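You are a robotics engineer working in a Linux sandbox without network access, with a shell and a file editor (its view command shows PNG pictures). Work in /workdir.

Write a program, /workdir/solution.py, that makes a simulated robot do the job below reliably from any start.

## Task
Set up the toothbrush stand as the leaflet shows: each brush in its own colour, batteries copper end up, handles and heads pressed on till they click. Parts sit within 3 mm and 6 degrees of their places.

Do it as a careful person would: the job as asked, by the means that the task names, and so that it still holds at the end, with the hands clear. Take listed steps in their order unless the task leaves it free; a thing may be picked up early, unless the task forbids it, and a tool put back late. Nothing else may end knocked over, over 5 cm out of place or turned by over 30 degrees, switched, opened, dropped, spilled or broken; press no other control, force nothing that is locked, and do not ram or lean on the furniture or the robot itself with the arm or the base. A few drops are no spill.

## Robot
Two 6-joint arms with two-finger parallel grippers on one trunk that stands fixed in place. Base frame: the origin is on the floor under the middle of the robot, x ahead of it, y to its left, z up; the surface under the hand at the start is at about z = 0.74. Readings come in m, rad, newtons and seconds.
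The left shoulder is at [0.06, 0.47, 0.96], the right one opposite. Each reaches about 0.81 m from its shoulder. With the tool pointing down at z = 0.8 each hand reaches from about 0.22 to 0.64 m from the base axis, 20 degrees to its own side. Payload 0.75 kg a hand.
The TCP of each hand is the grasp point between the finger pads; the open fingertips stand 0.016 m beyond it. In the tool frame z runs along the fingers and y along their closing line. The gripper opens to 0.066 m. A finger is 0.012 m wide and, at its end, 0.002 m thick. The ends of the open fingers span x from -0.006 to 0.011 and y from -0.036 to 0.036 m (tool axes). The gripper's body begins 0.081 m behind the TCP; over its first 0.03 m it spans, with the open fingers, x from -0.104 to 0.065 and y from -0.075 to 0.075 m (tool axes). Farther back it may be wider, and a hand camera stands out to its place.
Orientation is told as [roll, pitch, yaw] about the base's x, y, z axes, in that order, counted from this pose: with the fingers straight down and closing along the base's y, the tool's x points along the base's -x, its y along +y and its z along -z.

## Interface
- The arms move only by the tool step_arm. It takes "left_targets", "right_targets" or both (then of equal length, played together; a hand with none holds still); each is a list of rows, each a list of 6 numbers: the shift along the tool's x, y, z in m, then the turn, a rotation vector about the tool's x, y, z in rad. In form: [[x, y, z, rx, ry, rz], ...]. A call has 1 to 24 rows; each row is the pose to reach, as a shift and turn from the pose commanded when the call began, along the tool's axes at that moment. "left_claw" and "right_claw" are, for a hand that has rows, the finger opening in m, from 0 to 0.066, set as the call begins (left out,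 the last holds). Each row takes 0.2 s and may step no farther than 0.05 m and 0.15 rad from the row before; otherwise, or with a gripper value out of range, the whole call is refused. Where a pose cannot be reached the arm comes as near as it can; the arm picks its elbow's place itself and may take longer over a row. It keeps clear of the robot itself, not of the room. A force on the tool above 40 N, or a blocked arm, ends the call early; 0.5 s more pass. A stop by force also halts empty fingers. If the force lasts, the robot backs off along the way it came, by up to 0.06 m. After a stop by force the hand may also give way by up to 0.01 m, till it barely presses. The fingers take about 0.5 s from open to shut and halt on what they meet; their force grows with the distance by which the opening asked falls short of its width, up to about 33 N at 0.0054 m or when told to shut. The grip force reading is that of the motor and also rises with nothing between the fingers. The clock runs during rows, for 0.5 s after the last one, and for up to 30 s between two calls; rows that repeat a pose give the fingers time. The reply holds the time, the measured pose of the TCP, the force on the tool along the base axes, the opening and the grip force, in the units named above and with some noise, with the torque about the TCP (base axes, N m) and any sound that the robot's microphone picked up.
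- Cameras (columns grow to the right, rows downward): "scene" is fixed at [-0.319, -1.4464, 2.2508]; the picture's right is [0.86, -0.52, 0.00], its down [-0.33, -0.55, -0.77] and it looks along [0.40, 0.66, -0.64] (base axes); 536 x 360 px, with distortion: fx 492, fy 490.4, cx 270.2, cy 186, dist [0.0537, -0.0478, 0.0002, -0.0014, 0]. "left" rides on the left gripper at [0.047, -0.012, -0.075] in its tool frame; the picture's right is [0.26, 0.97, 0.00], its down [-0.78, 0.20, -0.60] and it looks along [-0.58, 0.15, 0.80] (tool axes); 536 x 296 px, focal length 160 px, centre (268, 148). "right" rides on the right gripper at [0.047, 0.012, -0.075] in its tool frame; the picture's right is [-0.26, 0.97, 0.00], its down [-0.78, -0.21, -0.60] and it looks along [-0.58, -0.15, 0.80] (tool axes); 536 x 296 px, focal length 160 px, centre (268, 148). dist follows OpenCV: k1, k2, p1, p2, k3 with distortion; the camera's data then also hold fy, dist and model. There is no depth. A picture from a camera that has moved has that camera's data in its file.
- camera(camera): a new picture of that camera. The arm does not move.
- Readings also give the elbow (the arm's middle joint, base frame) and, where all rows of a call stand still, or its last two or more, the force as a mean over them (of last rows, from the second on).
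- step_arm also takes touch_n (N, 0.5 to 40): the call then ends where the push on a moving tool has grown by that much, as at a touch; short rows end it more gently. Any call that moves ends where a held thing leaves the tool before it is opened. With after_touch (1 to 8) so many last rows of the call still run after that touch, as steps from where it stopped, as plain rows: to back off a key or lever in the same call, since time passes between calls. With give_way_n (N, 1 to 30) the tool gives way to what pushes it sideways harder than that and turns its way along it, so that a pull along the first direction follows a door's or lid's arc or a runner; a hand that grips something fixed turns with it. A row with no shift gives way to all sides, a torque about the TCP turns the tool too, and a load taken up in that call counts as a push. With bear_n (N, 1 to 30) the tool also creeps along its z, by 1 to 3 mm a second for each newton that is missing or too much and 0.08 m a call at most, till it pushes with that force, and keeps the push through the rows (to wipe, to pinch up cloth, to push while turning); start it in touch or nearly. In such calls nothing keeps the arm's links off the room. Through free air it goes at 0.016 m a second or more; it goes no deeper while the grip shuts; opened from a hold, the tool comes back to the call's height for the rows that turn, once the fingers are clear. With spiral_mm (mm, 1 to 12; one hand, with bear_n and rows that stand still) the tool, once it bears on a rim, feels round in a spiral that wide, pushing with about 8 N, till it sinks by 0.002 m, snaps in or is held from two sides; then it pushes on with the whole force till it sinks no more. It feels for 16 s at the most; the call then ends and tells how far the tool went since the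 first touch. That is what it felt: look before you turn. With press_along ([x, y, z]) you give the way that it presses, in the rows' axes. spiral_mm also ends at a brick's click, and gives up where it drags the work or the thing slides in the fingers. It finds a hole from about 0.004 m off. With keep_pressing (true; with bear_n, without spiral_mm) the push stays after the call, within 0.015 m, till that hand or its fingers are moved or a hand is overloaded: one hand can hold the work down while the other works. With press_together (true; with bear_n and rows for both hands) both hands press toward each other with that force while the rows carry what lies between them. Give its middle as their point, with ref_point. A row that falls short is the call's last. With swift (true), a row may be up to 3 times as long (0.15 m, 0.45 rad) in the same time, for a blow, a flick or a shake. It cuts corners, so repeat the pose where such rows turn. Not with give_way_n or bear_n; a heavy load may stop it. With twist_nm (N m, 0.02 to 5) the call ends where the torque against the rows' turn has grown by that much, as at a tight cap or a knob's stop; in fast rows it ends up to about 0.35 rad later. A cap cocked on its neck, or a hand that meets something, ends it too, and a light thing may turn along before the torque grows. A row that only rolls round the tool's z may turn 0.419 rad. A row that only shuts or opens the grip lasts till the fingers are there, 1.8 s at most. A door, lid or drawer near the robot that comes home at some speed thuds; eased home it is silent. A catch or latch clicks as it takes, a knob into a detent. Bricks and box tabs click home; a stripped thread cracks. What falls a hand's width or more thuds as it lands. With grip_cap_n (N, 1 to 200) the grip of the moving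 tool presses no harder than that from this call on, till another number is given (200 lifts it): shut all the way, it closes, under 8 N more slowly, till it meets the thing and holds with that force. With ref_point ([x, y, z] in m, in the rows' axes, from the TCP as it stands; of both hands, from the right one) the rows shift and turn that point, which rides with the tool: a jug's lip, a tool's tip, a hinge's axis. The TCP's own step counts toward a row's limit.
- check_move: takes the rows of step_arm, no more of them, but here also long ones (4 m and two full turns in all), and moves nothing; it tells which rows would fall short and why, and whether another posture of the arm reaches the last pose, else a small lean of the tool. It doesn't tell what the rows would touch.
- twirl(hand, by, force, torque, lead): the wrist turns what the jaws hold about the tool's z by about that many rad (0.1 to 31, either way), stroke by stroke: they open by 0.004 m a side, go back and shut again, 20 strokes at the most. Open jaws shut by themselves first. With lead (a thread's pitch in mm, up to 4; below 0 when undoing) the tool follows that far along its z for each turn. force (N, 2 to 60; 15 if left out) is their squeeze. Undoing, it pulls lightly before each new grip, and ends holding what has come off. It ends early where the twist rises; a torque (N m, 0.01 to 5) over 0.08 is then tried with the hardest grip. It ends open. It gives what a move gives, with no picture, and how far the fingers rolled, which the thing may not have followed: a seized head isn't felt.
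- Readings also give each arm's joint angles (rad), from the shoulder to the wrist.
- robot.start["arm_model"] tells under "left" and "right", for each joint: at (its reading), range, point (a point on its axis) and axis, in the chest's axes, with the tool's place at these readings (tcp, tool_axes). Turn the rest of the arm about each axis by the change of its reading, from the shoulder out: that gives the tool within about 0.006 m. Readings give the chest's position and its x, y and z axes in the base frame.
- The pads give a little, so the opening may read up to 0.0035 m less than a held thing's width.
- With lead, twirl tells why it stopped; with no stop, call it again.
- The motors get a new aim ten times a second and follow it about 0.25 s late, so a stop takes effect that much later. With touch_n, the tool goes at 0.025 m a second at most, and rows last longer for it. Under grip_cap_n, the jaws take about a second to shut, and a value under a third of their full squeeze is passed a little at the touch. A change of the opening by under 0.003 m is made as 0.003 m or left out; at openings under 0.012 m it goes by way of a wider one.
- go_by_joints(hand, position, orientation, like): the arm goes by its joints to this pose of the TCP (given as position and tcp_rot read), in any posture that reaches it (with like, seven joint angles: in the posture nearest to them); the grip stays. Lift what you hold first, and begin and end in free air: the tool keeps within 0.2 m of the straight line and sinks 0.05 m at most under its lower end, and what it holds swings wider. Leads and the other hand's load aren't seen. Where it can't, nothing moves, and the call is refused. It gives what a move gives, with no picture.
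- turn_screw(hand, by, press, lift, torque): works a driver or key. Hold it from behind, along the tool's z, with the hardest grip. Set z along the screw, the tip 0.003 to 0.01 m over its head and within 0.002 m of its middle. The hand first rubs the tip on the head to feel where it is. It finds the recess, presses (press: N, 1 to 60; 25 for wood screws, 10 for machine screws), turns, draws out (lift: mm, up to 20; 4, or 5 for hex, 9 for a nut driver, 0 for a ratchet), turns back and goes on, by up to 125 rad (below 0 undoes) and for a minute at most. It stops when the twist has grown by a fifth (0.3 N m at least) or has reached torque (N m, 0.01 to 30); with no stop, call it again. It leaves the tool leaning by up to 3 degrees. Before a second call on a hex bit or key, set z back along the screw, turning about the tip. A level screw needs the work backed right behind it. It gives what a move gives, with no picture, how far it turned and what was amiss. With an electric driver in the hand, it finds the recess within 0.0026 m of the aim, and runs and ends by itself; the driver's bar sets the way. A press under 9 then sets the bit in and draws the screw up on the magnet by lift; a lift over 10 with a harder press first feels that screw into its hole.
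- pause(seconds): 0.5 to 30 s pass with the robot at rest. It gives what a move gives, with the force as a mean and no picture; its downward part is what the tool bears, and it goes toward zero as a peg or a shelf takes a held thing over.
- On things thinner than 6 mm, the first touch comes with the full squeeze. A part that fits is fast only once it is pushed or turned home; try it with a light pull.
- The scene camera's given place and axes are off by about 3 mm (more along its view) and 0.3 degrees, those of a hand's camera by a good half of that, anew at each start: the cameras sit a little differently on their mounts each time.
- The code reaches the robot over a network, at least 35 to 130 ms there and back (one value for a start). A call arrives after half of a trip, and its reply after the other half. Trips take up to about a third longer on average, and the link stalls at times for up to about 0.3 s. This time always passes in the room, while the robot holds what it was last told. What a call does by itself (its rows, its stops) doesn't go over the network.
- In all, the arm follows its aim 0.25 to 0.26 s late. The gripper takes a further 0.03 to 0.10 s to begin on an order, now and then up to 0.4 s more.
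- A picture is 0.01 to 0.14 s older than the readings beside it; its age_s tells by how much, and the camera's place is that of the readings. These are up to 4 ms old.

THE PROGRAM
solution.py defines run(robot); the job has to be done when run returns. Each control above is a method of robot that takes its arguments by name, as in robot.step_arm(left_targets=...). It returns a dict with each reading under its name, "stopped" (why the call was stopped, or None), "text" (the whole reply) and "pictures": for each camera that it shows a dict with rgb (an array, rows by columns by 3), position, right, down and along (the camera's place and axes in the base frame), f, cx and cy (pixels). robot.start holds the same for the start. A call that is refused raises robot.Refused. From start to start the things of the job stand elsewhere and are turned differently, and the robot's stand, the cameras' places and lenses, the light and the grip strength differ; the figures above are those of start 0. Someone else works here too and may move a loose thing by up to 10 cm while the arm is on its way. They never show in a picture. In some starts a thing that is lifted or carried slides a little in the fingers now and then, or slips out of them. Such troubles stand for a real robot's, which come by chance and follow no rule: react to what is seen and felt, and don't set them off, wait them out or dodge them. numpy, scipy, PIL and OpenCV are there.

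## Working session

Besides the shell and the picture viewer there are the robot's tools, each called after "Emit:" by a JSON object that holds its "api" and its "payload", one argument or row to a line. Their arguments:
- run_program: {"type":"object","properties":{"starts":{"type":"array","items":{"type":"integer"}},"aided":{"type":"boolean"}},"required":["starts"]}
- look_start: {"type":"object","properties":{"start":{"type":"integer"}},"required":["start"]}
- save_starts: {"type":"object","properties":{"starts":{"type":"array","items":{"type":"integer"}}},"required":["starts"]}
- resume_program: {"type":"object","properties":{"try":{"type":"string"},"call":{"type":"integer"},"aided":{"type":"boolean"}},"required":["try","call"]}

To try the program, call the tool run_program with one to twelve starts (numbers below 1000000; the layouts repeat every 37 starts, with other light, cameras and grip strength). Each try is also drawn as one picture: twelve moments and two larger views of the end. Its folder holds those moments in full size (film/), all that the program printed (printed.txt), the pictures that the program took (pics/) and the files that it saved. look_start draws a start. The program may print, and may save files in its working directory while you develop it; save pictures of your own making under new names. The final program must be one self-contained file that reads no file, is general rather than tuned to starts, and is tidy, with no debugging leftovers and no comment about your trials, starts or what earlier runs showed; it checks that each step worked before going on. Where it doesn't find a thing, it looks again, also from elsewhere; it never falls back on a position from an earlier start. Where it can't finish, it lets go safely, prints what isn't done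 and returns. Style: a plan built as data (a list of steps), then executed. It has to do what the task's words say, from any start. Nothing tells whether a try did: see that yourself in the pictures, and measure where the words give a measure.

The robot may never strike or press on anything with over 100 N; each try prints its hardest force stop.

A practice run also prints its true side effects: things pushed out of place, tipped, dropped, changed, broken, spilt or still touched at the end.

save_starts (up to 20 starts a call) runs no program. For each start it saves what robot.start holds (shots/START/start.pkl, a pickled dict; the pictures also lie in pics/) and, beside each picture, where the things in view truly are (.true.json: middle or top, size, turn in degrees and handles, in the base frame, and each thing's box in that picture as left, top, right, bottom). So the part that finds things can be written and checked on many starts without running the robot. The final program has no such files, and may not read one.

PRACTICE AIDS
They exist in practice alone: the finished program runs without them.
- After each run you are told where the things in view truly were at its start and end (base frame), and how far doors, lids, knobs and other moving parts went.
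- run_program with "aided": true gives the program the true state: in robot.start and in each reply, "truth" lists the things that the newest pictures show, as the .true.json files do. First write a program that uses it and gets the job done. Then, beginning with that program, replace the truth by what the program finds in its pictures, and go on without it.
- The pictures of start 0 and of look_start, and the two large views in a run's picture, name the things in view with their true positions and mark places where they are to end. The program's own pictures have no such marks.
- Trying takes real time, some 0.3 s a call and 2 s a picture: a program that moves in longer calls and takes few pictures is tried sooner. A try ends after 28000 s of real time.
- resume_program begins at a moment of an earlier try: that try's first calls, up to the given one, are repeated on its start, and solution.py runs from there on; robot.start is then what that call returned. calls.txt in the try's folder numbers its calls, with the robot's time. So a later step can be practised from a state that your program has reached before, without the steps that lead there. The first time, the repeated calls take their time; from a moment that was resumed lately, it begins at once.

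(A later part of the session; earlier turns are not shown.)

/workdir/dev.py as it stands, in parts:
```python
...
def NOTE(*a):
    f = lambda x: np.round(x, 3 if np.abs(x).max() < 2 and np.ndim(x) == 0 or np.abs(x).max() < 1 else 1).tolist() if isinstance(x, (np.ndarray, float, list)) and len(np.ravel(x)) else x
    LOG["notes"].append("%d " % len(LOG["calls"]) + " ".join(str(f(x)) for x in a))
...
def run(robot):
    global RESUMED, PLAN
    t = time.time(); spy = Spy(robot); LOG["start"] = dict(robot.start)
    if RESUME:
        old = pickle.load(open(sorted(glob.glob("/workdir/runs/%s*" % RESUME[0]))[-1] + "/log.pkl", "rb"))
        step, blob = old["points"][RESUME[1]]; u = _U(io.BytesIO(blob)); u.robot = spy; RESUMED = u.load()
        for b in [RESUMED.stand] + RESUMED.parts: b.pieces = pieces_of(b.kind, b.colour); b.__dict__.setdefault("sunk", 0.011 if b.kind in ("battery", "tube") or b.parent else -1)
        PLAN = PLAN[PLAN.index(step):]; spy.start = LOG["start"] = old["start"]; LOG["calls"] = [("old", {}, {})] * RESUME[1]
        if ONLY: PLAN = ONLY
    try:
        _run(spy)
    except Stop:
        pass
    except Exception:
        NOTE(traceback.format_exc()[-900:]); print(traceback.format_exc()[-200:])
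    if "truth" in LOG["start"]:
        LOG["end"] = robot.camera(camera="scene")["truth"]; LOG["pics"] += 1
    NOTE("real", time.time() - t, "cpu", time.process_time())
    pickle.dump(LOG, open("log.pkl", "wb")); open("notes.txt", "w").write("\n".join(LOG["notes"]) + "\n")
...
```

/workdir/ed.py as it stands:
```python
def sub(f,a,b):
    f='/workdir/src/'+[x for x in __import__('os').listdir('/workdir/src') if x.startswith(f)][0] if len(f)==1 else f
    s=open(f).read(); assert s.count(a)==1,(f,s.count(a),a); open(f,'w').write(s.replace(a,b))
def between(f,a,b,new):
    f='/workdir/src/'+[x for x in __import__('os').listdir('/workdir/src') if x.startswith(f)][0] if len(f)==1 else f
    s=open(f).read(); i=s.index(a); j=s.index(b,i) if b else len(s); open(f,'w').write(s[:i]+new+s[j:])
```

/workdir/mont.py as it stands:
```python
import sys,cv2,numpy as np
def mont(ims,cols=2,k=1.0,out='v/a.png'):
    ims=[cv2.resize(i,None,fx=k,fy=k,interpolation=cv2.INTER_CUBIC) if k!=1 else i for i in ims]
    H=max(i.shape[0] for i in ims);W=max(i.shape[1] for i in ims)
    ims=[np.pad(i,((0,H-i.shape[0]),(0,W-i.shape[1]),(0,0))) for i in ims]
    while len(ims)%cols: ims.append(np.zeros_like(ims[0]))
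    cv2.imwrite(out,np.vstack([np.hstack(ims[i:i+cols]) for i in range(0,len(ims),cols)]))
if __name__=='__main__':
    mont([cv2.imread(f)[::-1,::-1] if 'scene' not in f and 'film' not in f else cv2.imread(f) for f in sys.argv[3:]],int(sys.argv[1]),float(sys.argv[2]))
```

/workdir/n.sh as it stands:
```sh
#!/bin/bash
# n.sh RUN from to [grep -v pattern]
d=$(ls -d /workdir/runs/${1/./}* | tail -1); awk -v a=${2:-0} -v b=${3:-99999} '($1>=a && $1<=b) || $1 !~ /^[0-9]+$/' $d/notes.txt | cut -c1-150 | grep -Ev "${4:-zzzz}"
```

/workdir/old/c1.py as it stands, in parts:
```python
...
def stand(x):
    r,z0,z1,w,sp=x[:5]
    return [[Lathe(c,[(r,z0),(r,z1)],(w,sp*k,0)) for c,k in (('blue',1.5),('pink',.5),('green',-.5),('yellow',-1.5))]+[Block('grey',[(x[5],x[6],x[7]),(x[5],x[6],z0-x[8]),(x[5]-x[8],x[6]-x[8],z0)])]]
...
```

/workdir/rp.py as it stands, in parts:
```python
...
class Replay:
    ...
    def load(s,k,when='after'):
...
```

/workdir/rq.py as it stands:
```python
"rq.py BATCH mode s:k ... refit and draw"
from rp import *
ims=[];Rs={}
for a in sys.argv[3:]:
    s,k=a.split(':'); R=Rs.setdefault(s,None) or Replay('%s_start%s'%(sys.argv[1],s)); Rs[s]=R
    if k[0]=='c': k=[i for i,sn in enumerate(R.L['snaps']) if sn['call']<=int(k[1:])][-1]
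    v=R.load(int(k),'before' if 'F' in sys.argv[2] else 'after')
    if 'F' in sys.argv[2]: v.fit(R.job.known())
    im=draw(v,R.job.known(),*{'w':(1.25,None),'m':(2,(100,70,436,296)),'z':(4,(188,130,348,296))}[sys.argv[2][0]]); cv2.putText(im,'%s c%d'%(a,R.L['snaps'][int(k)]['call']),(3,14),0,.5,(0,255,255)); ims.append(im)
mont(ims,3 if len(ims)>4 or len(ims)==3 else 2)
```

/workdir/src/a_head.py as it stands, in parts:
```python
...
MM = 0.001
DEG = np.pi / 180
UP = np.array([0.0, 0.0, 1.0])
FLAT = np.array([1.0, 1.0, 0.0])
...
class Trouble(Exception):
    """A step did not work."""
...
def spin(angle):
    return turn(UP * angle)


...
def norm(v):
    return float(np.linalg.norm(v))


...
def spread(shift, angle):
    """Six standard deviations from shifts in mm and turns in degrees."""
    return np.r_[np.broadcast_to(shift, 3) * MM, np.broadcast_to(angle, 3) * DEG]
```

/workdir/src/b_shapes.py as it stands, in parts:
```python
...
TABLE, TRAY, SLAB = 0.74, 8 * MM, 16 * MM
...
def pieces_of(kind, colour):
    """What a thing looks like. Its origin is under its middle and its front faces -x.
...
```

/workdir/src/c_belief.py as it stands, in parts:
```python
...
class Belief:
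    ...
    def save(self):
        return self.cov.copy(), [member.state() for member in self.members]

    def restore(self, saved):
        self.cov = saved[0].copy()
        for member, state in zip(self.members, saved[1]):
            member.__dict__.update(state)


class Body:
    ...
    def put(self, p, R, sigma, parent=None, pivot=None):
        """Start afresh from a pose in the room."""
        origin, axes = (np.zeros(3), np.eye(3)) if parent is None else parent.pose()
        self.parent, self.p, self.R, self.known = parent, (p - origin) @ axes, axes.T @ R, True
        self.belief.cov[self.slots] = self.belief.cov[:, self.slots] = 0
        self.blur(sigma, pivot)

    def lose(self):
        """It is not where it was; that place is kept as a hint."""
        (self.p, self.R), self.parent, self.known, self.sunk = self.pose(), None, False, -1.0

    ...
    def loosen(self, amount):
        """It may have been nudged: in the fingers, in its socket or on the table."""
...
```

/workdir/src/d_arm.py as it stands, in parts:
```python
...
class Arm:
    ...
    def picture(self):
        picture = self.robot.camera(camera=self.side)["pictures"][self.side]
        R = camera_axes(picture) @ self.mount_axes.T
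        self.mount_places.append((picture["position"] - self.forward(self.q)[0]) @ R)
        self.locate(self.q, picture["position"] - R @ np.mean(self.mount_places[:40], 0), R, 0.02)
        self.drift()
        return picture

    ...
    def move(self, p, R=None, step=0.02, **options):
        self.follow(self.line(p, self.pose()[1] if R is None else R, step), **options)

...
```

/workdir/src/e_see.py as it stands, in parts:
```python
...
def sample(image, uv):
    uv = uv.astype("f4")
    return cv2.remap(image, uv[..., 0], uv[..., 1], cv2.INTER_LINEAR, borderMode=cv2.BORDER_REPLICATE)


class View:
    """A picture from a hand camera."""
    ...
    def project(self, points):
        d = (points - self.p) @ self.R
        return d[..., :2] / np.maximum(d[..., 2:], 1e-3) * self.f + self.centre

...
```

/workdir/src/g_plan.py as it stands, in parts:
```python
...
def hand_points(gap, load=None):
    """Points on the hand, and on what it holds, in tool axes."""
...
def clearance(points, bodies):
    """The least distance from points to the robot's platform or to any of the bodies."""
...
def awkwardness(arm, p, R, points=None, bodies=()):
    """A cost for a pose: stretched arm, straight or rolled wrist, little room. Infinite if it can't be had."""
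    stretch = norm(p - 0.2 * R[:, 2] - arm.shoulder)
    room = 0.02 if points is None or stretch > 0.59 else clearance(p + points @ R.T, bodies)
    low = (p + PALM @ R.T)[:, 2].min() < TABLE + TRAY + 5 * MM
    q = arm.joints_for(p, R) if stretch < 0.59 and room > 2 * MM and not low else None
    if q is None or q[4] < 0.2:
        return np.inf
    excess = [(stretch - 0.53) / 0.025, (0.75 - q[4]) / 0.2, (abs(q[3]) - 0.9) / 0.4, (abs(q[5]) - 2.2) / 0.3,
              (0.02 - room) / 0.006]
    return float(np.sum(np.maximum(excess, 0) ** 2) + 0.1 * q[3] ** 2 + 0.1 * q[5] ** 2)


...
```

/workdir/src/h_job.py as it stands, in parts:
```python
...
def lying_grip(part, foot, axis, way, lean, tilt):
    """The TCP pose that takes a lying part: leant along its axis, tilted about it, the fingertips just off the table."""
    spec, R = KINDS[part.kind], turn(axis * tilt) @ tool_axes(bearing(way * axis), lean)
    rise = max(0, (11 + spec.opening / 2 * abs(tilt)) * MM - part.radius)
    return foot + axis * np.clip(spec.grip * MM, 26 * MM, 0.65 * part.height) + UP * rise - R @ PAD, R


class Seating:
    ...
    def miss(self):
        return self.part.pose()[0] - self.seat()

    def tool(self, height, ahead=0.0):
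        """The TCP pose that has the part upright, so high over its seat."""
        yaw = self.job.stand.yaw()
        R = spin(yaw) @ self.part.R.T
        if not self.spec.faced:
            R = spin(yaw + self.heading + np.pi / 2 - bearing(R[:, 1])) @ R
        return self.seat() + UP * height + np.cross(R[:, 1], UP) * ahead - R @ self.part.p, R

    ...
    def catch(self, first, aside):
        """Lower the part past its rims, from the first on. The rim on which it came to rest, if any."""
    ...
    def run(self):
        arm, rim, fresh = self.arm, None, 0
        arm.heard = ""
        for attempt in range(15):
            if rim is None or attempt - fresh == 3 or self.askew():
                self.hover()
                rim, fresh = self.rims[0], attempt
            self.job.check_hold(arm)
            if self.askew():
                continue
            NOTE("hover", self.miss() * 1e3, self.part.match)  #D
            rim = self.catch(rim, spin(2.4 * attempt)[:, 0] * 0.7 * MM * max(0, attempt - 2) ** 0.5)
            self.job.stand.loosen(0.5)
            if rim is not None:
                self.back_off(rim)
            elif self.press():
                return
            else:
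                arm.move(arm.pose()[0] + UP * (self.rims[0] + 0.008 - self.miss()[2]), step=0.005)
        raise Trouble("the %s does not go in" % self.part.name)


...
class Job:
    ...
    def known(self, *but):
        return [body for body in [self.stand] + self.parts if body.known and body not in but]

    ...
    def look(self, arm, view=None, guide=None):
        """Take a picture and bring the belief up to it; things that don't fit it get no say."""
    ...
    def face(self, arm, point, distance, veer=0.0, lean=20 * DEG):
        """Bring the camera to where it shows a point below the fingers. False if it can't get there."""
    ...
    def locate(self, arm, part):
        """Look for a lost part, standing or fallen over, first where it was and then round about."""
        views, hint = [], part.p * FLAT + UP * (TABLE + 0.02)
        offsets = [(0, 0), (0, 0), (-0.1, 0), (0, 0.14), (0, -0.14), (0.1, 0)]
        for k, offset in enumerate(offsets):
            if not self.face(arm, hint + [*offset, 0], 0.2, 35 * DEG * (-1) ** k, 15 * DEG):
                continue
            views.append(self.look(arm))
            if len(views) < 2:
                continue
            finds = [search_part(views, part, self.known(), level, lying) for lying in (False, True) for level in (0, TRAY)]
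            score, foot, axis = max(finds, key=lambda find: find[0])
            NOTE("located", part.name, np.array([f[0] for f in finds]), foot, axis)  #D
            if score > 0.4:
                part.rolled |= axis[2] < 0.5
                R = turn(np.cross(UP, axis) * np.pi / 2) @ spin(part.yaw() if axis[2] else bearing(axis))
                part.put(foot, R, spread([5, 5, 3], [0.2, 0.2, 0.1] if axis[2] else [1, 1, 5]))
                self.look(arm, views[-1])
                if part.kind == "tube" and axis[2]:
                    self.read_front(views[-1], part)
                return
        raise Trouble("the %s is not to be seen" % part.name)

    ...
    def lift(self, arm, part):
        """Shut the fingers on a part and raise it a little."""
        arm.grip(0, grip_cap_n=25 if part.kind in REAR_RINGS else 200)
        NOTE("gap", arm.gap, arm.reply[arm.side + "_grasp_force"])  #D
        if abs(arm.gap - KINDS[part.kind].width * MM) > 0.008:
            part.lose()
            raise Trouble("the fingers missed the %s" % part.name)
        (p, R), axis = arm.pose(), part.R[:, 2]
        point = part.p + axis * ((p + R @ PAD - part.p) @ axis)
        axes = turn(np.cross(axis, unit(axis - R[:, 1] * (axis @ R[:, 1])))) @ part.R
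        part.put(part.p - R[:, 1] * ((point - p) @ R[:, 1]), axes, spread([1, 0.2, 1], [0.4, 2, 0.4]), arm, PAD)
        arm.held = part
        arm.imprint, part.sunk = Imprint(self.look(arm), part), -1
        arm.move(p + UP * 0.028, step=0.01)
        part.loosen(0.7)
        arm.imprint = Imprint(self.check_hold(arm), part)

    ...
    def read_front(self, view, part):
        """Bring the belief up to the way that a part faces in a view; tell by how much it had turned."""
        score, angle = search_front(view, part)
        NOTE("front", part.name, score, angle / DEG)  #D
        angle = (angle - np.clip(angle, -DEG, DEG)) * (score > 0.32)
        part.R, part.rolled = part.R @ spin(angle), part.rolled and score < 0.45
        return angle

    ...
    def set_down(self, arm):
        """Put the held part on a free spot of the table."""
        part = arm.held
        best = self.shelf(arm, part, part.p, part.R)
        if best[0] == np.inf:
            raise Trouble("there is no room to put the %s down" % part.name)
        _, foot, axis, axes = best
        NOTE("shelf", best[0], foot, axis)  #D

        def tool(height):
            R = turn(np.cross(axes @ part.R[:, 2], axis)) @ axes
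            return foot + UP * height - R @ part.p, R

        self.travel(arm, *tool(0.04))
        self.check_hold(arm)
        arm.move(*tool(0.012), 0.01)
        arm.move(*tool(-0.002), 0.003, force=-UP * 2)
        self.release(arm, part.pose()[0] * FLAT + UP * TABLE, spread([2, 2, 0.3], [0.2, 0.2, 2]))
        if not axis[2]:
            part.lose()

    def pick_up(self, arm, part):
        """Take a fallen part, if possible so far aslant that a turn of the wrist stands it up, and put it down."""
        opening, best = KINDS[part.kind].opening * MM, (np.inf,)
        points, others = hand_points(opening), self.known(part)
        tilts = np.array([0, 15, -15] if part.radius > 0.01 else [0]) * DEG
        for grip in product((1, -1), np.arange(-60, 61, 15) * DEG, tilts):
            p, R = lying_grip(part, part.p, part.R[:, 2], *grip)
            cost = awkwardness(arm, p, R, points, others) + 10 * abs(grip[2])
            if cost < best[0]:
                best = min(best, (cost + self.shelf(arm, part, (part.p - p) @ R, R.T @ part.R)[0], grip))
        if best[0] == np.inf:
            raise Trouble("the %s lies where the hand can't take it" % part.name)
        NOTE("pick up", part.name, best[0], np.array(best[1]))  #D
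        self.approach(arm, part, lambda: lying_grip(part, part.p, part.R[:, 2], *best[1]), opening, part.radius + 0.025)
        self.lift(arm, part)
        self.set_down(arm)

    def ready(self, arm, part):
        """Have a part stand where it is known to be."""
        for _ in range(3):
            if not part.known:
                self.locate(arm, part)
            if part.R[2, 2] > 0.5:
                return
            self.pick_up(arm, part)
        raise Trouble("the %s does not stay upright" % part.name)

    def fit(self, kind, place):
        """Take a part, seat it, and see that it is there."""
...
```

```bash
cd /workdir && for s in 2 4 5 6 7 3; do echo "== $s"; grep -E "forced|located|pick up|TROUBLE|Error|shelf|STOP|front (blue head|tube)" runs/028_start$s/notes.txt | grep -v "lies where" | uniq -f1 | cut -c1-120 | tail -19; done
```

```text
== 2
608 located blue head [0.371, 0.307, 0.623, 0.612] [0.439, -0.158, 0.747] [0.94, 0.342, 0.0]
608 pick up blue head 39.2 [1.0, -0.3, 0.0]
623 front blue head 0.235 -6.0
623 shelf 34.9 [0.329, -0.352, 0.747] [-0.5, 0.866, 0.0]
626 front blue head 0.22 -5.0
634 located blue head [0.251, 0.231, 0.652, 0.623] [0.328, -0.352, 0.747] [-0.643, 0.766, 0.0]
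634 pick up blue head 10.6 [-1.0, 0.8, 0.0]
636 TROUBLE the blue head is not where it was
643 located blue head [0.203, 0.196, 0.353, 0.316] [0.331, -0.346, 0.747] [-0.643, 0.766, 0.0]
645 located blue head [0.187, 0.155, 0.469, 0.404] [0.328, -0.34, 0.747] [-0.643, 0.766, 0.0]
645 pick up blue head 10.7 [-1.0, 0.8, 0.0]
658 front blue head 0.426 -19.0
658 shelf 32.3 [0.529, -0.023, 0.747] [0.017, -1.0, -0.0]
662 front blue head 0.398 -5.0
665 STOP stopped in row 2 (right hand): the force on the tool passed its limit at 40 N (the readings are from after the 
670 located blue head [0.216, 0.202, 0.639, 0.49] [0.533, -0.097, 0.747] [0.0, 1.0, 0.0]
670 pick up blue head 36.3 [-1.0, -0.5, 0.0]
672 TROUBLE the blue head is not where it was
679 located blue head [0.356, 0.297, 0.635, 0.629] [0.81, -0.015, 0.747] [0.985, 0.174, 0.0]
== 4
89 TEXT forced drop beaker 0.35 [0.738, 0.356, 0.869]
93 TROUBLE the beaker slipped from the fingers
99 located beaker [0.394, 0.354, 0.662, 0.643] [0.676, 0.359, 0.768] [0.643, 0.766, 0.0]
99 pick up beaker 42.1 [1.0, 0.3, -0.3]
102 TROUBLE the beaker is not where it was
108 located beaker [0.448, 0.447, 0.692, 0.712] [0.73, 0.337, 0.776] [-0.766, 0.643, 0.0]
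108 pick up beaker 42.0 [-1.0, 0.3, -0.3]
118 shelf 30.7 [0.371, 0.419, 0.768] [-0.269, -0.963, 0.0]
129 located beaker [0.476, 0.468, 0.793, 0.753] [0.333, 0.346, 0.768] [0.342, 0.94, 0.0]
129 pick up beaker 0.52 [1.0, -0.8, 0.0]
146 shelf 0.528 [0.48, 0.14, 0.74] [0.0, 0.0, 1.0]
236 TROUBLE the beaker does not go in
236 shelf 0.322 [0.55, 0.14, 0.74] [0.0, 0.0, 1.0]
246 TROUBLE the beaker is not where it was
250 located beaker [0.569, 0.471, 0.477, 0.442] [0.546, 0.135, 0.74] [0.0, 0.0, 1.0]
252 TROUBLE the beaker is not where it was
256 located beaker [0.597, 0.498, 0.484, 0.432] [0.546, 0.135, 0.74] [0.0, 0.0, 1.0]
258 TROUBLE the beaker is not where it was
== 5
69 TEXT forced drop beaker 0.0 [0.753, 0.447, 0.769]
130 TEXT forced drop tube 0.35 [0.61, -0.224, 0.83]
132 TROUBLE the tube slipped from the fingers
136 located tube [0.557, 0.507, 0.437, 0.458] [0.618, -0.235, 0.74] [0.0, 0.0, 1.0]
136 front tube 0.042 -1.0
138 TROUBLE the tube is not where it was
142 located tube [0.555, 0.507, 0.412, 0.442] [0.618, -0.235, 0.74] [0.0, 0.0, 1.0]
142 front tube 0.054 0.0
144 TROUBLE the tube is not where it was
148 located tube [0.562, 0.504, 0.436, 0.447] [0.618, -0.235, 0.74] [0.0, 0.0, 1.0]
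148 front tube 0.043 -2.0
150 TROUBLE the tube is not where it was
154 located tube [0.564, 0.507, 0.45, 0.454] [0.618, -0.235, 0.74] [0.0, 0.0, 1.0]
154 front tube 0.045 -2.0
156 TROUBLE the tube is not where it was
160 located tube [0.575, 0.507, 0.427, 0.442] [0.618, -0.235, 0.74] [0.0, 0.0, 1.0]
160 front tube 0.032 -2.0
162 TROUBLE the tube is not where it was
== 6
675 TROUBLE the front of the blue head is not to be seen
675 shelf 1.798 [0.31, -0.32, 0.74] [0.0, 0.0, 1.0]
677 front blue head 0.186 -14.0
696 front blue head 0.316 -13.0
696 TROUBLE the front of the blue head is not to be seen
696 shelf 2.5 [0.31, -0.32, 0.74] [0.0, 0.0, 1.0]
699 front blue head 0.206 53.0
721 front blue head 0.179 -1.0
721 TROUBLE the front of the blue head is not to be seen
721 shelf 2.6 [0.31, -0.32, 0.74] [0.0, 0.0, 1.0]
724 front blue head 0.2 1.0
743 front blue head 0.148 -12.0
743 TROUBLE the front of the blue head is not to be seen
743 shelf 2.5 [0.31, -0.32, 0.74] [0.0, 0.0, 1.0]
746 front blue head 0.21 0.0
765 front blue head 0.32 -12.0
765 TROUBLE the front of the blue head is not to be seen
765 shelf 2.1 [0.31, -0.32, 0.74] [0.0, 0.0, 1.0]
768 front blue head 0.234 0.0
== 7
109 TEXT forced drop timer 0.45 [0.637, 0.25, 0.832]
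111 TROUBLE the timer slipped from the fingers
115 located timer [0.269, 0.27, 0.833, 0.833] [0.508, 0.21, 0.755] [0.94, 0.342, 0.0]
== 3
76 TEXT forced drop beaker 0.0 [0.757, 0.434, 0.768]
109 TEXT forced drop timer 0.0 [0.738, 0.322, 0.772]
137 TEXT forced drop tube 0.0 [0.642, -0.276, 0.768]
143 TROUBLE the stand is not where it was
143 shelf 0.15 [0.46, -0.06, 0.74] [0.0, 0.0, 1.0]
219 TROUBLE the stand is not where it was
219 shelf 0.936 [0.46, -0.06, 0.74] [0.0, 0.0, 1.0]
254 front tube 0.877 0.0
257 TROUBLE the yellow cup is not where it was
263 located yellow cup [0.817, 0.845, 0.527, 0.579] [0.606, 0.402, 0.748] [0.0, 0.0, 1.0]
632 front blue head 0.789 -1.0
635 front blue head 0.818 1.0
639 front blue head 0.82 -1.0
```

```bash
cd /workdir && ./n.sh 028_start2 645 672 'snap' | cut -c1-130; ./n.sh 028_start3 135 222 'snap|held|hover' | cut -c1-130 | head -50; python3 rq.py 028 w 2:c636 2:c658 2:c662 6:c696 6:c721 6:c743 4:c146 4:c252 3:c143
```

```text
645 located blue head [0.187, 0.155, 0.469, 0.404] [0.328, -0.34, 0.747] [-0.643, 0.766, 0.0]
645 pick up blue head 10.7 [-1.0, 0.8, 0.0]
648 expect blue head 0.992 0.942
648 over [-7.0, -1.8, 18.6]
650 expect blue head 0.973 0.907
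650 over [0.8, 0.0, 2.7]
652 approach miss [-2.0, 0.2, -3.0]
654 approach miss [0.273, 0.332, -0.762]
655 gap 0.012 33.0
658 slip 0.86347073 0.0 0
658 front blue head 0.426 -19.0
658 held [-13.9, 0.3, 26.1] -48.3 0.718
658 shelf 32.3 [0.529, -0.023, 0.747] [0.017, -1.0, -0.0]
662 slip 0.82945275 0.0 0
662 front blue head 0.398 -5.0
662 held [-14.2, 0.5, 26.2] -49.0 0.877
665 STOP stopped in row 2 (right hand): the force on the tool passed its limit at 40 N (the readings are from after the stop); the
670 located blue head [0.216, 0.202, 0.639, 0.49] [0.533, -0.097, 0.747] [0.0, 1.0, 0.0]
670 pick up blue head 36.3 [-1.0, -0.5, 0.0]
672 expect blue head 0.276 0.545
672 TROUBLE the blue head is not where it was
135 gap 0.029 22.8
137 TEXT forced drop tube 0.0 [0.642, -0.276, 0.768]
141 slip 0.5127668 17.5 0
143 slip 0.89021873 0.0 0
143 TROUBLE the stand is not where it was
143 shelf 0.15 [0.46, -0.06, 0.74] [0.0, 0.0, 1.0]
145 slip 0.88905567 0.0 0
152 stand score 0.87
153 grip tube [5.8, 15.0, 15.0, 15.0]
155 expect tube 0.614 0.527
155 over [-9.1, -4.4, 16.4]
157 expect tube 0.588 0.56
157 over [-1.1, 0.0, 2.7]
159 approach miss [-1.0, -0.8, 0.5]
160 gap 0.029 22.7
163 slip 0.9267966 0.0 0
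165 slip 0.9198885 0.0 0
169 slip 0.9278907 0.0 0
170 down [2.1, 2.8, 9.5] [0.0, 0.0, 0.0]
172 slip 0.9095029 0.0 0
173 down [2.6, 3.0, 9.6] [-0.0, 0.0, 0.0]
175 slip 0.83109653 0.0 1
176 down [2.4, 1.2, 8.7] [0.0, -0.0, 0.0]
179 slip 0.7929931 0.0 2
183 slip 0.78771776 0.0 1
184 down [2.4, 3.1, 9.5] [0.426, 0.556, 0.0]
186 slip 0.7782132 -0.5 2
187 down [0.9, 2.5, 9.4] [-0.975, -0.173, 0.0]
189 slip 0.7624307 -1.0 2
190 down [2.8, 1.7, 8.7] [1.0, -0.7, 0.0]
193 slip 0.71697605 0.0 4
197 slip 0.71614575 -1.0 3
198 down [1.0, 2.9, 10.0] [-0.4, 1.4, 0.0]
200 slip 0.6971037 -0.5 4
201 down [2.9, 0.6, 8.5] [-0.7, -1.4, 0.0]
203 slip 0.6907408 -0.5 5
204 down [4.6, 1.5, 8.3] [1.6, 0.6, 0.0]
207 slip 0.5524986 -2.0 4
211 slip 0.56135404 -2.0 4
212 down [1.6, 3.5, 11.1] [-1.7, 0.7, 0.0]
214 slip 0.53848284 -1.5 6
215 down [4.1, 1.6, 9.9] [0.8, -1.8, 0.0]
217 slip 0.5415286 -0.5 9
219 slip 0.5071015 -1.0 7
219 TROUBLE the stand is not where it was
219 shelf 0.936 [0.46, -0.06, 0.74] [0.0, 0.0, 1.0]
221 slip 0.5283014 -1.0 8
```

View /workdir/v/a.png

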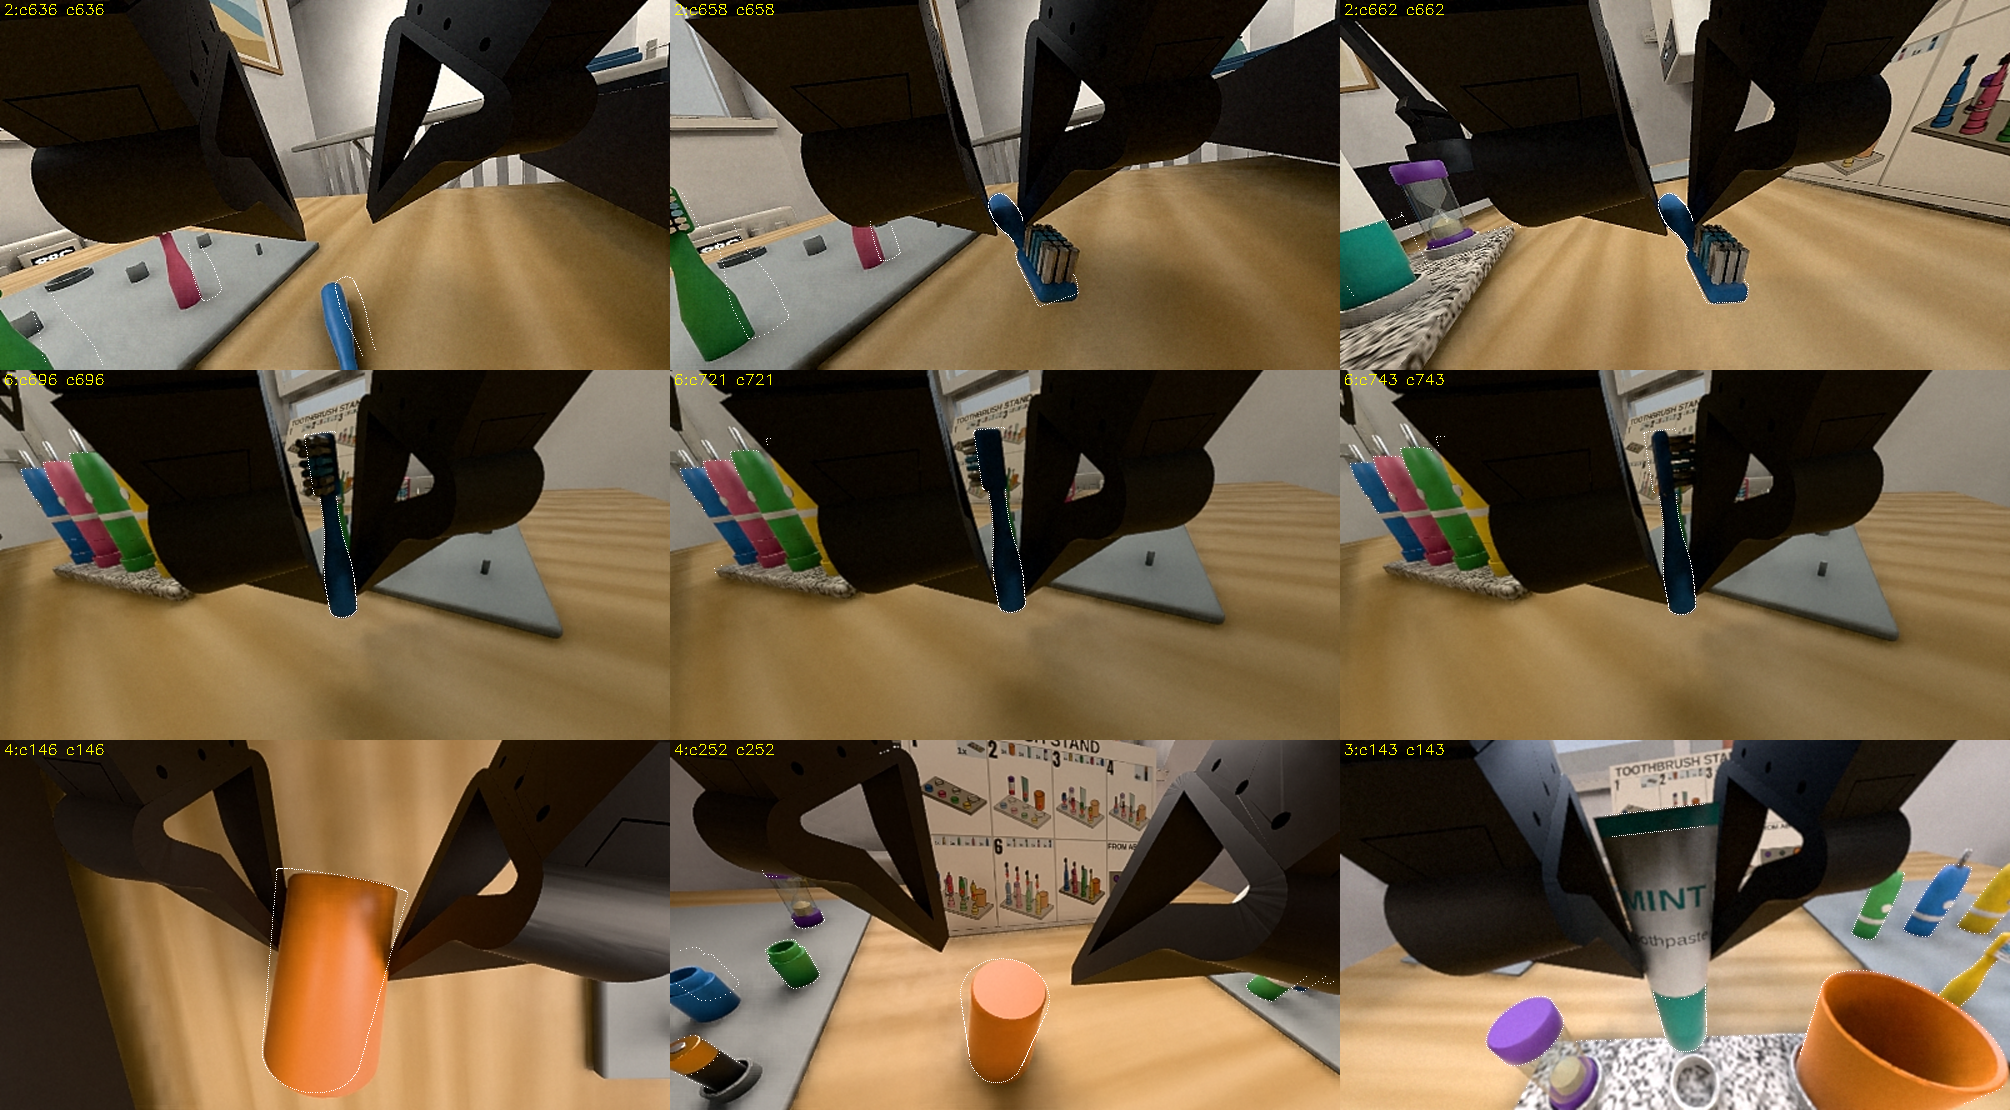

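```bash
cd /workdir && cat > z5.py <<'E'
import glob,re,numpy as np,collections
np.set_printoptions(precision=2,suppress=True,linewidth=200)
seqs=[]
for d in sorted(glob.glob('runs/02[2345]_*')+glob.glob('runs/02[78]_*')):
    cur=None
    for n in open(d+'/notes.txt'):
        w=n.split()
        if len(w)>2 and w[1]=='grip': kind=w[-5]; cur=[]; seqs.append((d[5:],kind,cur)); new=True
        if len(w)>2 and w[1]=='hover': h=np.array(eval(re.findall(r'\[.*?\]',n)[0])); new=True
        if len(w)>2 and w[1]=='down' and new:
            m,a=[np.array(eval(x)) for x in re.findall(r'\[.*?\]',n)]; cur.append((h,m,a)); new=False
by=collections.defaultdict(list)
for d,k,c in seqs: by[k].append(len(c))
for k in by: print(k,np.bincount(by[k]))
for k in by:
    A=[];B=[]
    for d,kk,c in seqs:
        if kk==k:
            for (h,m,a),(h2,m2,a2) in zip(c,c[1:]): A+=list((m-a)[:2]); B+=list((m2-a2)[:2])
    if len(A)>4: A,B=np.array(A),np.array(B); print(k,len(A)//2,'slope',A@B/(A@A),'rms',B.std())
for d,k,c in seqs:
    if len(c)>=4: print(d,k,' '.join('(%.1f,%.1f|%.0f)'%tuple(m-a) for h,m,a in c))
for k in by:
    M=np.array([c[0][1] for d,kk,c in seqs if kk==k and c]); print(k,'first down mean',M.mean(0),'sd',M.std(0))
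E
python3 z5.py; python3 - <<'E'
import pickle
for r in ('027_start7','028_start2','028_start6'):
    L=pickle.load(open('/workdir/runs/%s/log.pkl'%r,'rb')); print([(t['name'],t['tilt']) for t in L['end'] if t['tilt']>3])
E
```

```text
beaker [ 6 58  3  0  0  0  1  0  0  0  0  0  0  0  0  1]
timer [ 6 52  4  2]
tube [14 44  7  3  2  0  2  0  0  0  0  2]
cup [ 14 207   1]
battery [  4 170   4   2   1   1   0   0   0   0   0   1   0   0   0   1]
handle [  2 133  23   3   4   1]
head [  7 153   1   1   1]
beaker 22 slope 0.9107625009584635 rms 3.7760774476294663
timer 8 slope 0.522569595418633 rms 3.708554837719809
tube 49 slope 0.779350774564203 rms 1.8422071943564806
battery 39 slope 0.6130023246791305 rms 1.595881555190909
handle 45 slope 0.6158403965615167 rms 1.187863945736315
head 6 slope 0.6916458948991392 rms 1.2314642932523685
022_start15 tube (2.9,3.6|10) (3.2,6.4|11) (2.6,2.9|9) (2.0,1.1|7) (2.3,1.9|7) (0.1,1.2|4)
023_start32 head (1.1,3.7|20) (0.4,3.5|19) (0.6,3.1|19) (-0.4,0.9|12)
023_start51 handle (0.7,1.5|16) (2.3,3.1|8) (1.8,3.4|9) (0.9,-2.2|12)
024_start45 handle (1.3,3.2|21) (0.8,3.4|21) (0.5,0.7|15) (0.4,-0.2|14)
024_start57 battery (2.0,-1.3|33) (0.6,-0.0|30) (0.4,0.0|29) (-0.0,0.2|30) (-0.1,-0.2|31) (1.7,0.9|30) (0.8,-0.3|31) (0.7,-2.5|39) (0.1,-0.3|32) (1.2,-3.5|38) (1.1,-1.7|32) (1.0,-1.4|32) (1.5,-2.8|40) (1.4,-0.2|32) (0.6,-0.7|32)
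024_start64 battery (0.8,-1.8|37) (1.2,-2.4|37) (0.1,-0.9|31) (-0.5,1.2|30) (0.2,0.5|30) (0.5,0.5|31) (0.4,1.4|30) (1.7,1.5|30) (0.3,-0.8|30) (1.6,-0.4|32) (0.6,0.2|30)
024_start65 tube (2.7,5.4|9) (2.0,4.4|9) (4.0,5.9|10) (1.4,2.0|9) (2.2,5.1|9) (1.8,4.7|10) (1.3,-0.1|7) (2.2,6.0|9) (2.3,4.2|10) (2.0,-0.5|1) (0.2,1.9|3)
024_start65 handle (0.3,3.6|18) (-0.1,1.6|15) (1.0,5.5|9) (-0.3,3.6|17) (0.3,1.6|15)
025_start64 battery (2.4,-6.1|38) (2.2,-5.4|38) (1.7,-5.9|38) (0.8,-1.1|32)
025_start64 battery (3.1,-1.5|38) (3.1,-2.0|38) (1.7,-2.3|38) (1.4,-2.1|39) (0.9,-2.3|32)
025_start64 handle (2.0,1.6|17) (1.1,2.3|18) (1.9,1.3|16) (0.6,0.5|15)
025_start65 handle (1.7,1.4|16) (2.3,2.7|9) (1.8,1.7|8) (1.4,1.8|16)
025_start67 tube (2.2,2.1|8) (3.3,2.4|8) (2.9,2.6|8) (-0.2,-0.2|2)
025_start69 tube (2.2,1.8|7) (2.8,6.0|10) (1.1,1.8|7) (0.5,-0.2|2)
027_start5 beaker (11.5,-2.2|17) (8.1,-3.2|14) (6.1,-3.9|12) (6.0,-0.2|12) (8.1,-3.2|13) (9.0,-2.7|14)
027_start5 tube (7.9,5.5|22) (6.7,4.6|20) (6.1,4.7|20) (7.4,3.4|17) (5.5,4.8|18) (6.0,4.2|17)
028_start3 tube (2.1,2.8|10) (2.6,3.0|10) (2.4,1.2|9) (2.0,2.5|10) (1.9,2.7|9) (1.8,2.4|9) (1.4,1.5|10) (3.6,2.0|8) (3.0,0.9|8) (3.3,2.8|11) (3.3,3.4|10)
028_start4 beaker (3.6,-4.4|10) (3.0,-4.7|10) (3.3,-4.6|10) (3.0,-3.1|10) (1.9,-3.3|10) (2.8,-3.5|10) (2.3,-2.4|10) (2.2,-2.9|9) (2.7,-3.0|10) (1.8,-3.0|9) (1.9,-3.7|9) (1.5,-5.2|10) (2.4,-3.9|9) (2.1,-4.7|9) (0.0,-4.5|10)
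beaker first down mean [ 1.2  -0.51  3.  ] sd [1.47 0.92 2.51]
timer first down mean [1.87 0.29 3.07] sd [2.04 0.87 3.21]
tube first down mean [0.82 0.69 3.62] sd [1.22 1.27 3.56]
cup first down mean [ 1.22 -0.32  7.38] sd [0.56 0.65 1.33]
battery first down mean [ 0.39 -0.22 31.21] sd [0.88 1.18 1.82]
handle first down mean [ 0.34  0.28 14.08] sd [0.8  1.07 1.43]
head first down mean [ 0.22  0.65 12.27] sd [0.67 0.72 1.45]
[('sand timer', 180), ('toothbrush battery', 113)]
[('brush head', 95)]
[('sand timer', 180)]
```

```bash
cd /workdir && grep -E "located timer|pick up timer|expect timer" runs/028_start[26]/notes.txt | cut -c1-120; python3 rq.py 028 m 7:c113 7:c115 6:c$(grep -m1 "located timer" runs/028_start6/notes.txt | cut -d' ' -f1) 6:c$(( $(grep -m1 "located timer" runs/028_start6/notes.txt | cut -d' ' -f1)+6 )) 2:c$(grep -m1 "located timer" runs/028_start2/notes.txt | cut -d' ' -f1) 2:c$(( $(grep -m1 "located timer" runs/028_start2/notes.txt | cut -d' ' -f1)+6 ))
```

```text
runs/028_start2/notes.txt:101 expect timer 0.992 0.941
runs/028_start2/notes.txt:103 expect timer 0.993 0.948
runs/028_start2/notes.txt:120 located timer [0.191, 0.178, 0.832, 0.833] [0.623, 0.225, 0.763] [-0.643, -0.766, 0.0]
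runs/028_start2/notes.txt:120 pick up timer 5.0 [-1.0, 0.8, 0.3]
runs/028_start2/notes.txt:123 expect timer 0.955 0.94
runs/028_start2/notes.txt:125 expect timer 0.939 0.942
runs/028_start2/notes.txt:143 expect timer 0.893 0.827
runs/028_start2/notes.txt:145 expect timer 0.784 0.85
runs/028_start2/notes.txt:166 expect timer 0.931 0.861
runs/028_start6/notes.txt:137 expect timer 0.995 0.954
runs/028_start6/notes.txt:139 expect timer 0.995 0.955
runs/028_start6/notes.txt:152 located timer [0.384, 0.371, 0.833, 0.831] [0.377, 0.15, 0.755] [1.0, 0.0, 0.0]
runs/028_start6/notes.txt:152 pick up timer 4.1 [1.0, -0.5, 0.0]
runs/028_start6/notes.txt:154 expect timer 0.979 0.921
runs/028_start6/notes.txt:156 expect timer 0.964 0.924
runs/028_start6/notes.txt:171 expect timer 0.802 0.752
runs/028_start6/notes.txt:173 expect timer 0.815 0.783
runs/028_start6/notes.txt:196 expect timer 0.966 0.863
```

View /workdir/v/a.png

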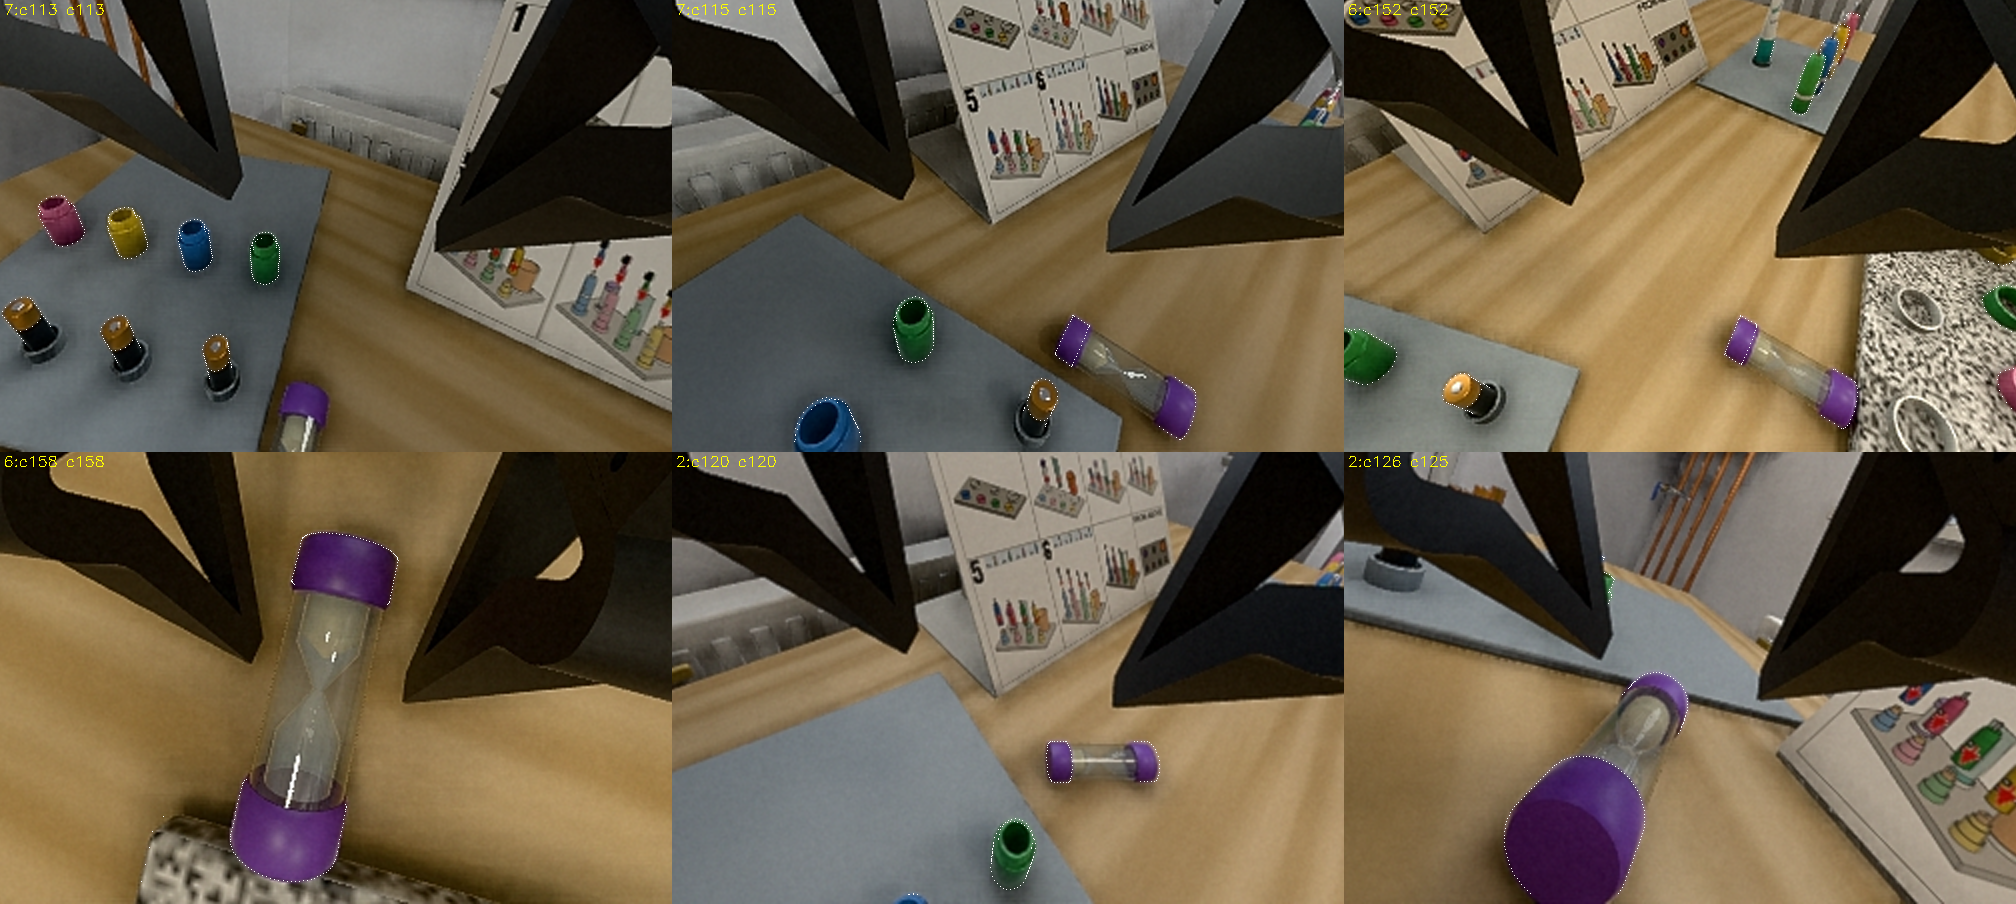

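```bash
cd /workdir && cat > z2.py <<'E'
from ed import *
sub('h','''    def pick_up(self, arm, part):''','''    def tell_ends(self, arm, part):
        """Look at a fallen part from near by, and believe it to lie whichever way round fits better."""
        self.face(arm, part.p + part.R[:, 2] * part.height / 2, 0.09, 0, 10 * DEG)
        view, before, fits = View(arm, arm.picture()), self.belief.save(), []
        for p, R in (part.p, part.R), (part.p + part.R[:, 2] * part.height, part.R * [1, -1, -1]):
            self.belief.restore(before)
            part.put(p, R, spread([5, 5, 3], [1, 1, 5]))
            self.look(arm, view)
            bulb = view.project(part.p + np.arange(16, 28)[None, :, None] * MM * part.R[:, 2])
            sand = np.median(sample(view.hsv, bulb)[..., 1]) * (part.kind == "timer")
            NOTE("end", part.name, part.match, float(sand), part.R[:, 2])  #D
            fits.append((part.match + 4 * sand, self.belief.save()))
        self.belief.restore(max(fits, key=lambda fit: fit[0])[1])

    def pick_up(self, arm, part):''')
sub('h','''                return
            self.pick_up(arm, part)''','''                return
            self.tell_ends(arm, part)
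            self.pick_up(arm, part)''')
sub('h','''            raise Trouble("the %s lies where''','''            part.lose()
            raise Trouble("the %s lies where''')
sub('h','''        arm.move(*tool(0.012), 0.01)
        arm.move(*tool(-0.002), 0.003, force=-UP * 2)
''','''        arm.move(*tool(0.012), 0.01)
        arm.move(*tool(-0.002 if axis[2] else 0.003), 0.003, force=-UP * 2 * axis[2])
''')
sub('h','''        angle = (angle - np.clip(angle, -DEG, DEG)) * (score > 0.32)
        part.R, part.rolled = part.R @ spin(angle), part.rolled and score < 0.45
        return angle''','''        if score < 0.32:
            return 0.0
        angle -= np.clip(angle, -DEG, DEG)
        part.R, part.rolled = part.R @ spin(angle), False
        return angle''')
sub('g','TABLE + TRAY + 5 * MM','TABLE + 0.02')
sub('h','''        arm, rim, fresh = self.arm, None, 0
''','''        arm, rim, fresh, lead = self.arm, None, 0, np.zeros(3)
''')
sub('h','''            rim = self.catch(rim, spin(2.4 * attempt)[:, 0] * 0.7 * MM * max(0, attempt - 2) ** 0.5)
            self.job.stand.loosen(0.5)
            if rim is not None:
''','''            aside = lead + spin(2.4 * attempt)[:, 0] * 0.7 * MM * max(0, attempt - 2) ** 0.5
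            rim = self.catch(rim, aside)
            self.job.stand.loosen(0.5)
            if rim is not None:
                lead = np.clip(0.3 * lead - 0.35 * (self.miss() * FLAT - aside), -2 * MM, 2 * MM)  # against the arm's stray
''')
sub('dev.py','b.pieces = pieces_of(b.kind, b.colour);','b.pieces = pieces_of(b.kind, b.colour); b.__dict__.setdefault("rolled", False);')
E
python3 z2.py; cat > z6.py <<'E'
from rp import *
R=Replay('028_start7'); job=R.job; R.load(len(R.L['snaps'])-1); part=job.parts[1]; arm=job.arms['left']
print(part.p,part.R[:,2]); points,others=hand_points(.05),job.known(part)
for way,lean in product((1,-1),range(-45,46,15)):
    p,Rr=lying_grip(part,part.p,part.R[:,2],way,lean*DEG,0); W=p+points@Rr.T
    print(way,lean,round(awkwardness(arm,p,Rr,points,others),1),round(norm(p-.2*Rr[:,2]-arm.shoulder),3),min((round(clearance(W,[b])*1e3),b.name) for b in others))
E
python3 z6.py; grep -h "== fit tube" runs/024_start65/notes.txt runs/022_start15/notes.txt runs/025_start67/notes.txt
```

```text
[0.50564337 0.21170041 0.75324136] [0.96167231 0.27417116 0.004067  ]
1 -45 inf 0.676 (6, 'green cup')
1 -30 inf 0.639 (14, 'battery')
1 -15 inf 0.599 (9, 'battery')
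1 0 3.8 0.558 (10, 'battery')
1 15 0.1 0.519 (19, 'battery')
1 30 0.8 0.486 (27, 'battery')
1 45 2.3 0.462 (28, 'battery')
-1 -45 inf 0.46 (6, 'stand')
-1 -30 inf 0.482 (15, 'stand')
-1 -15 inf 0.514 (15, 'battery')
-1 0 inf 0.552 (9, 'battery')
-1 15 inf 0.593 (12, 'battery')
-1 30 inf 0.633 (15, 'battery')
-1 45 inf 0.671 (9, 'battery')
113 == fit tube None
128 == fit tube None
124 == fit tube None
```

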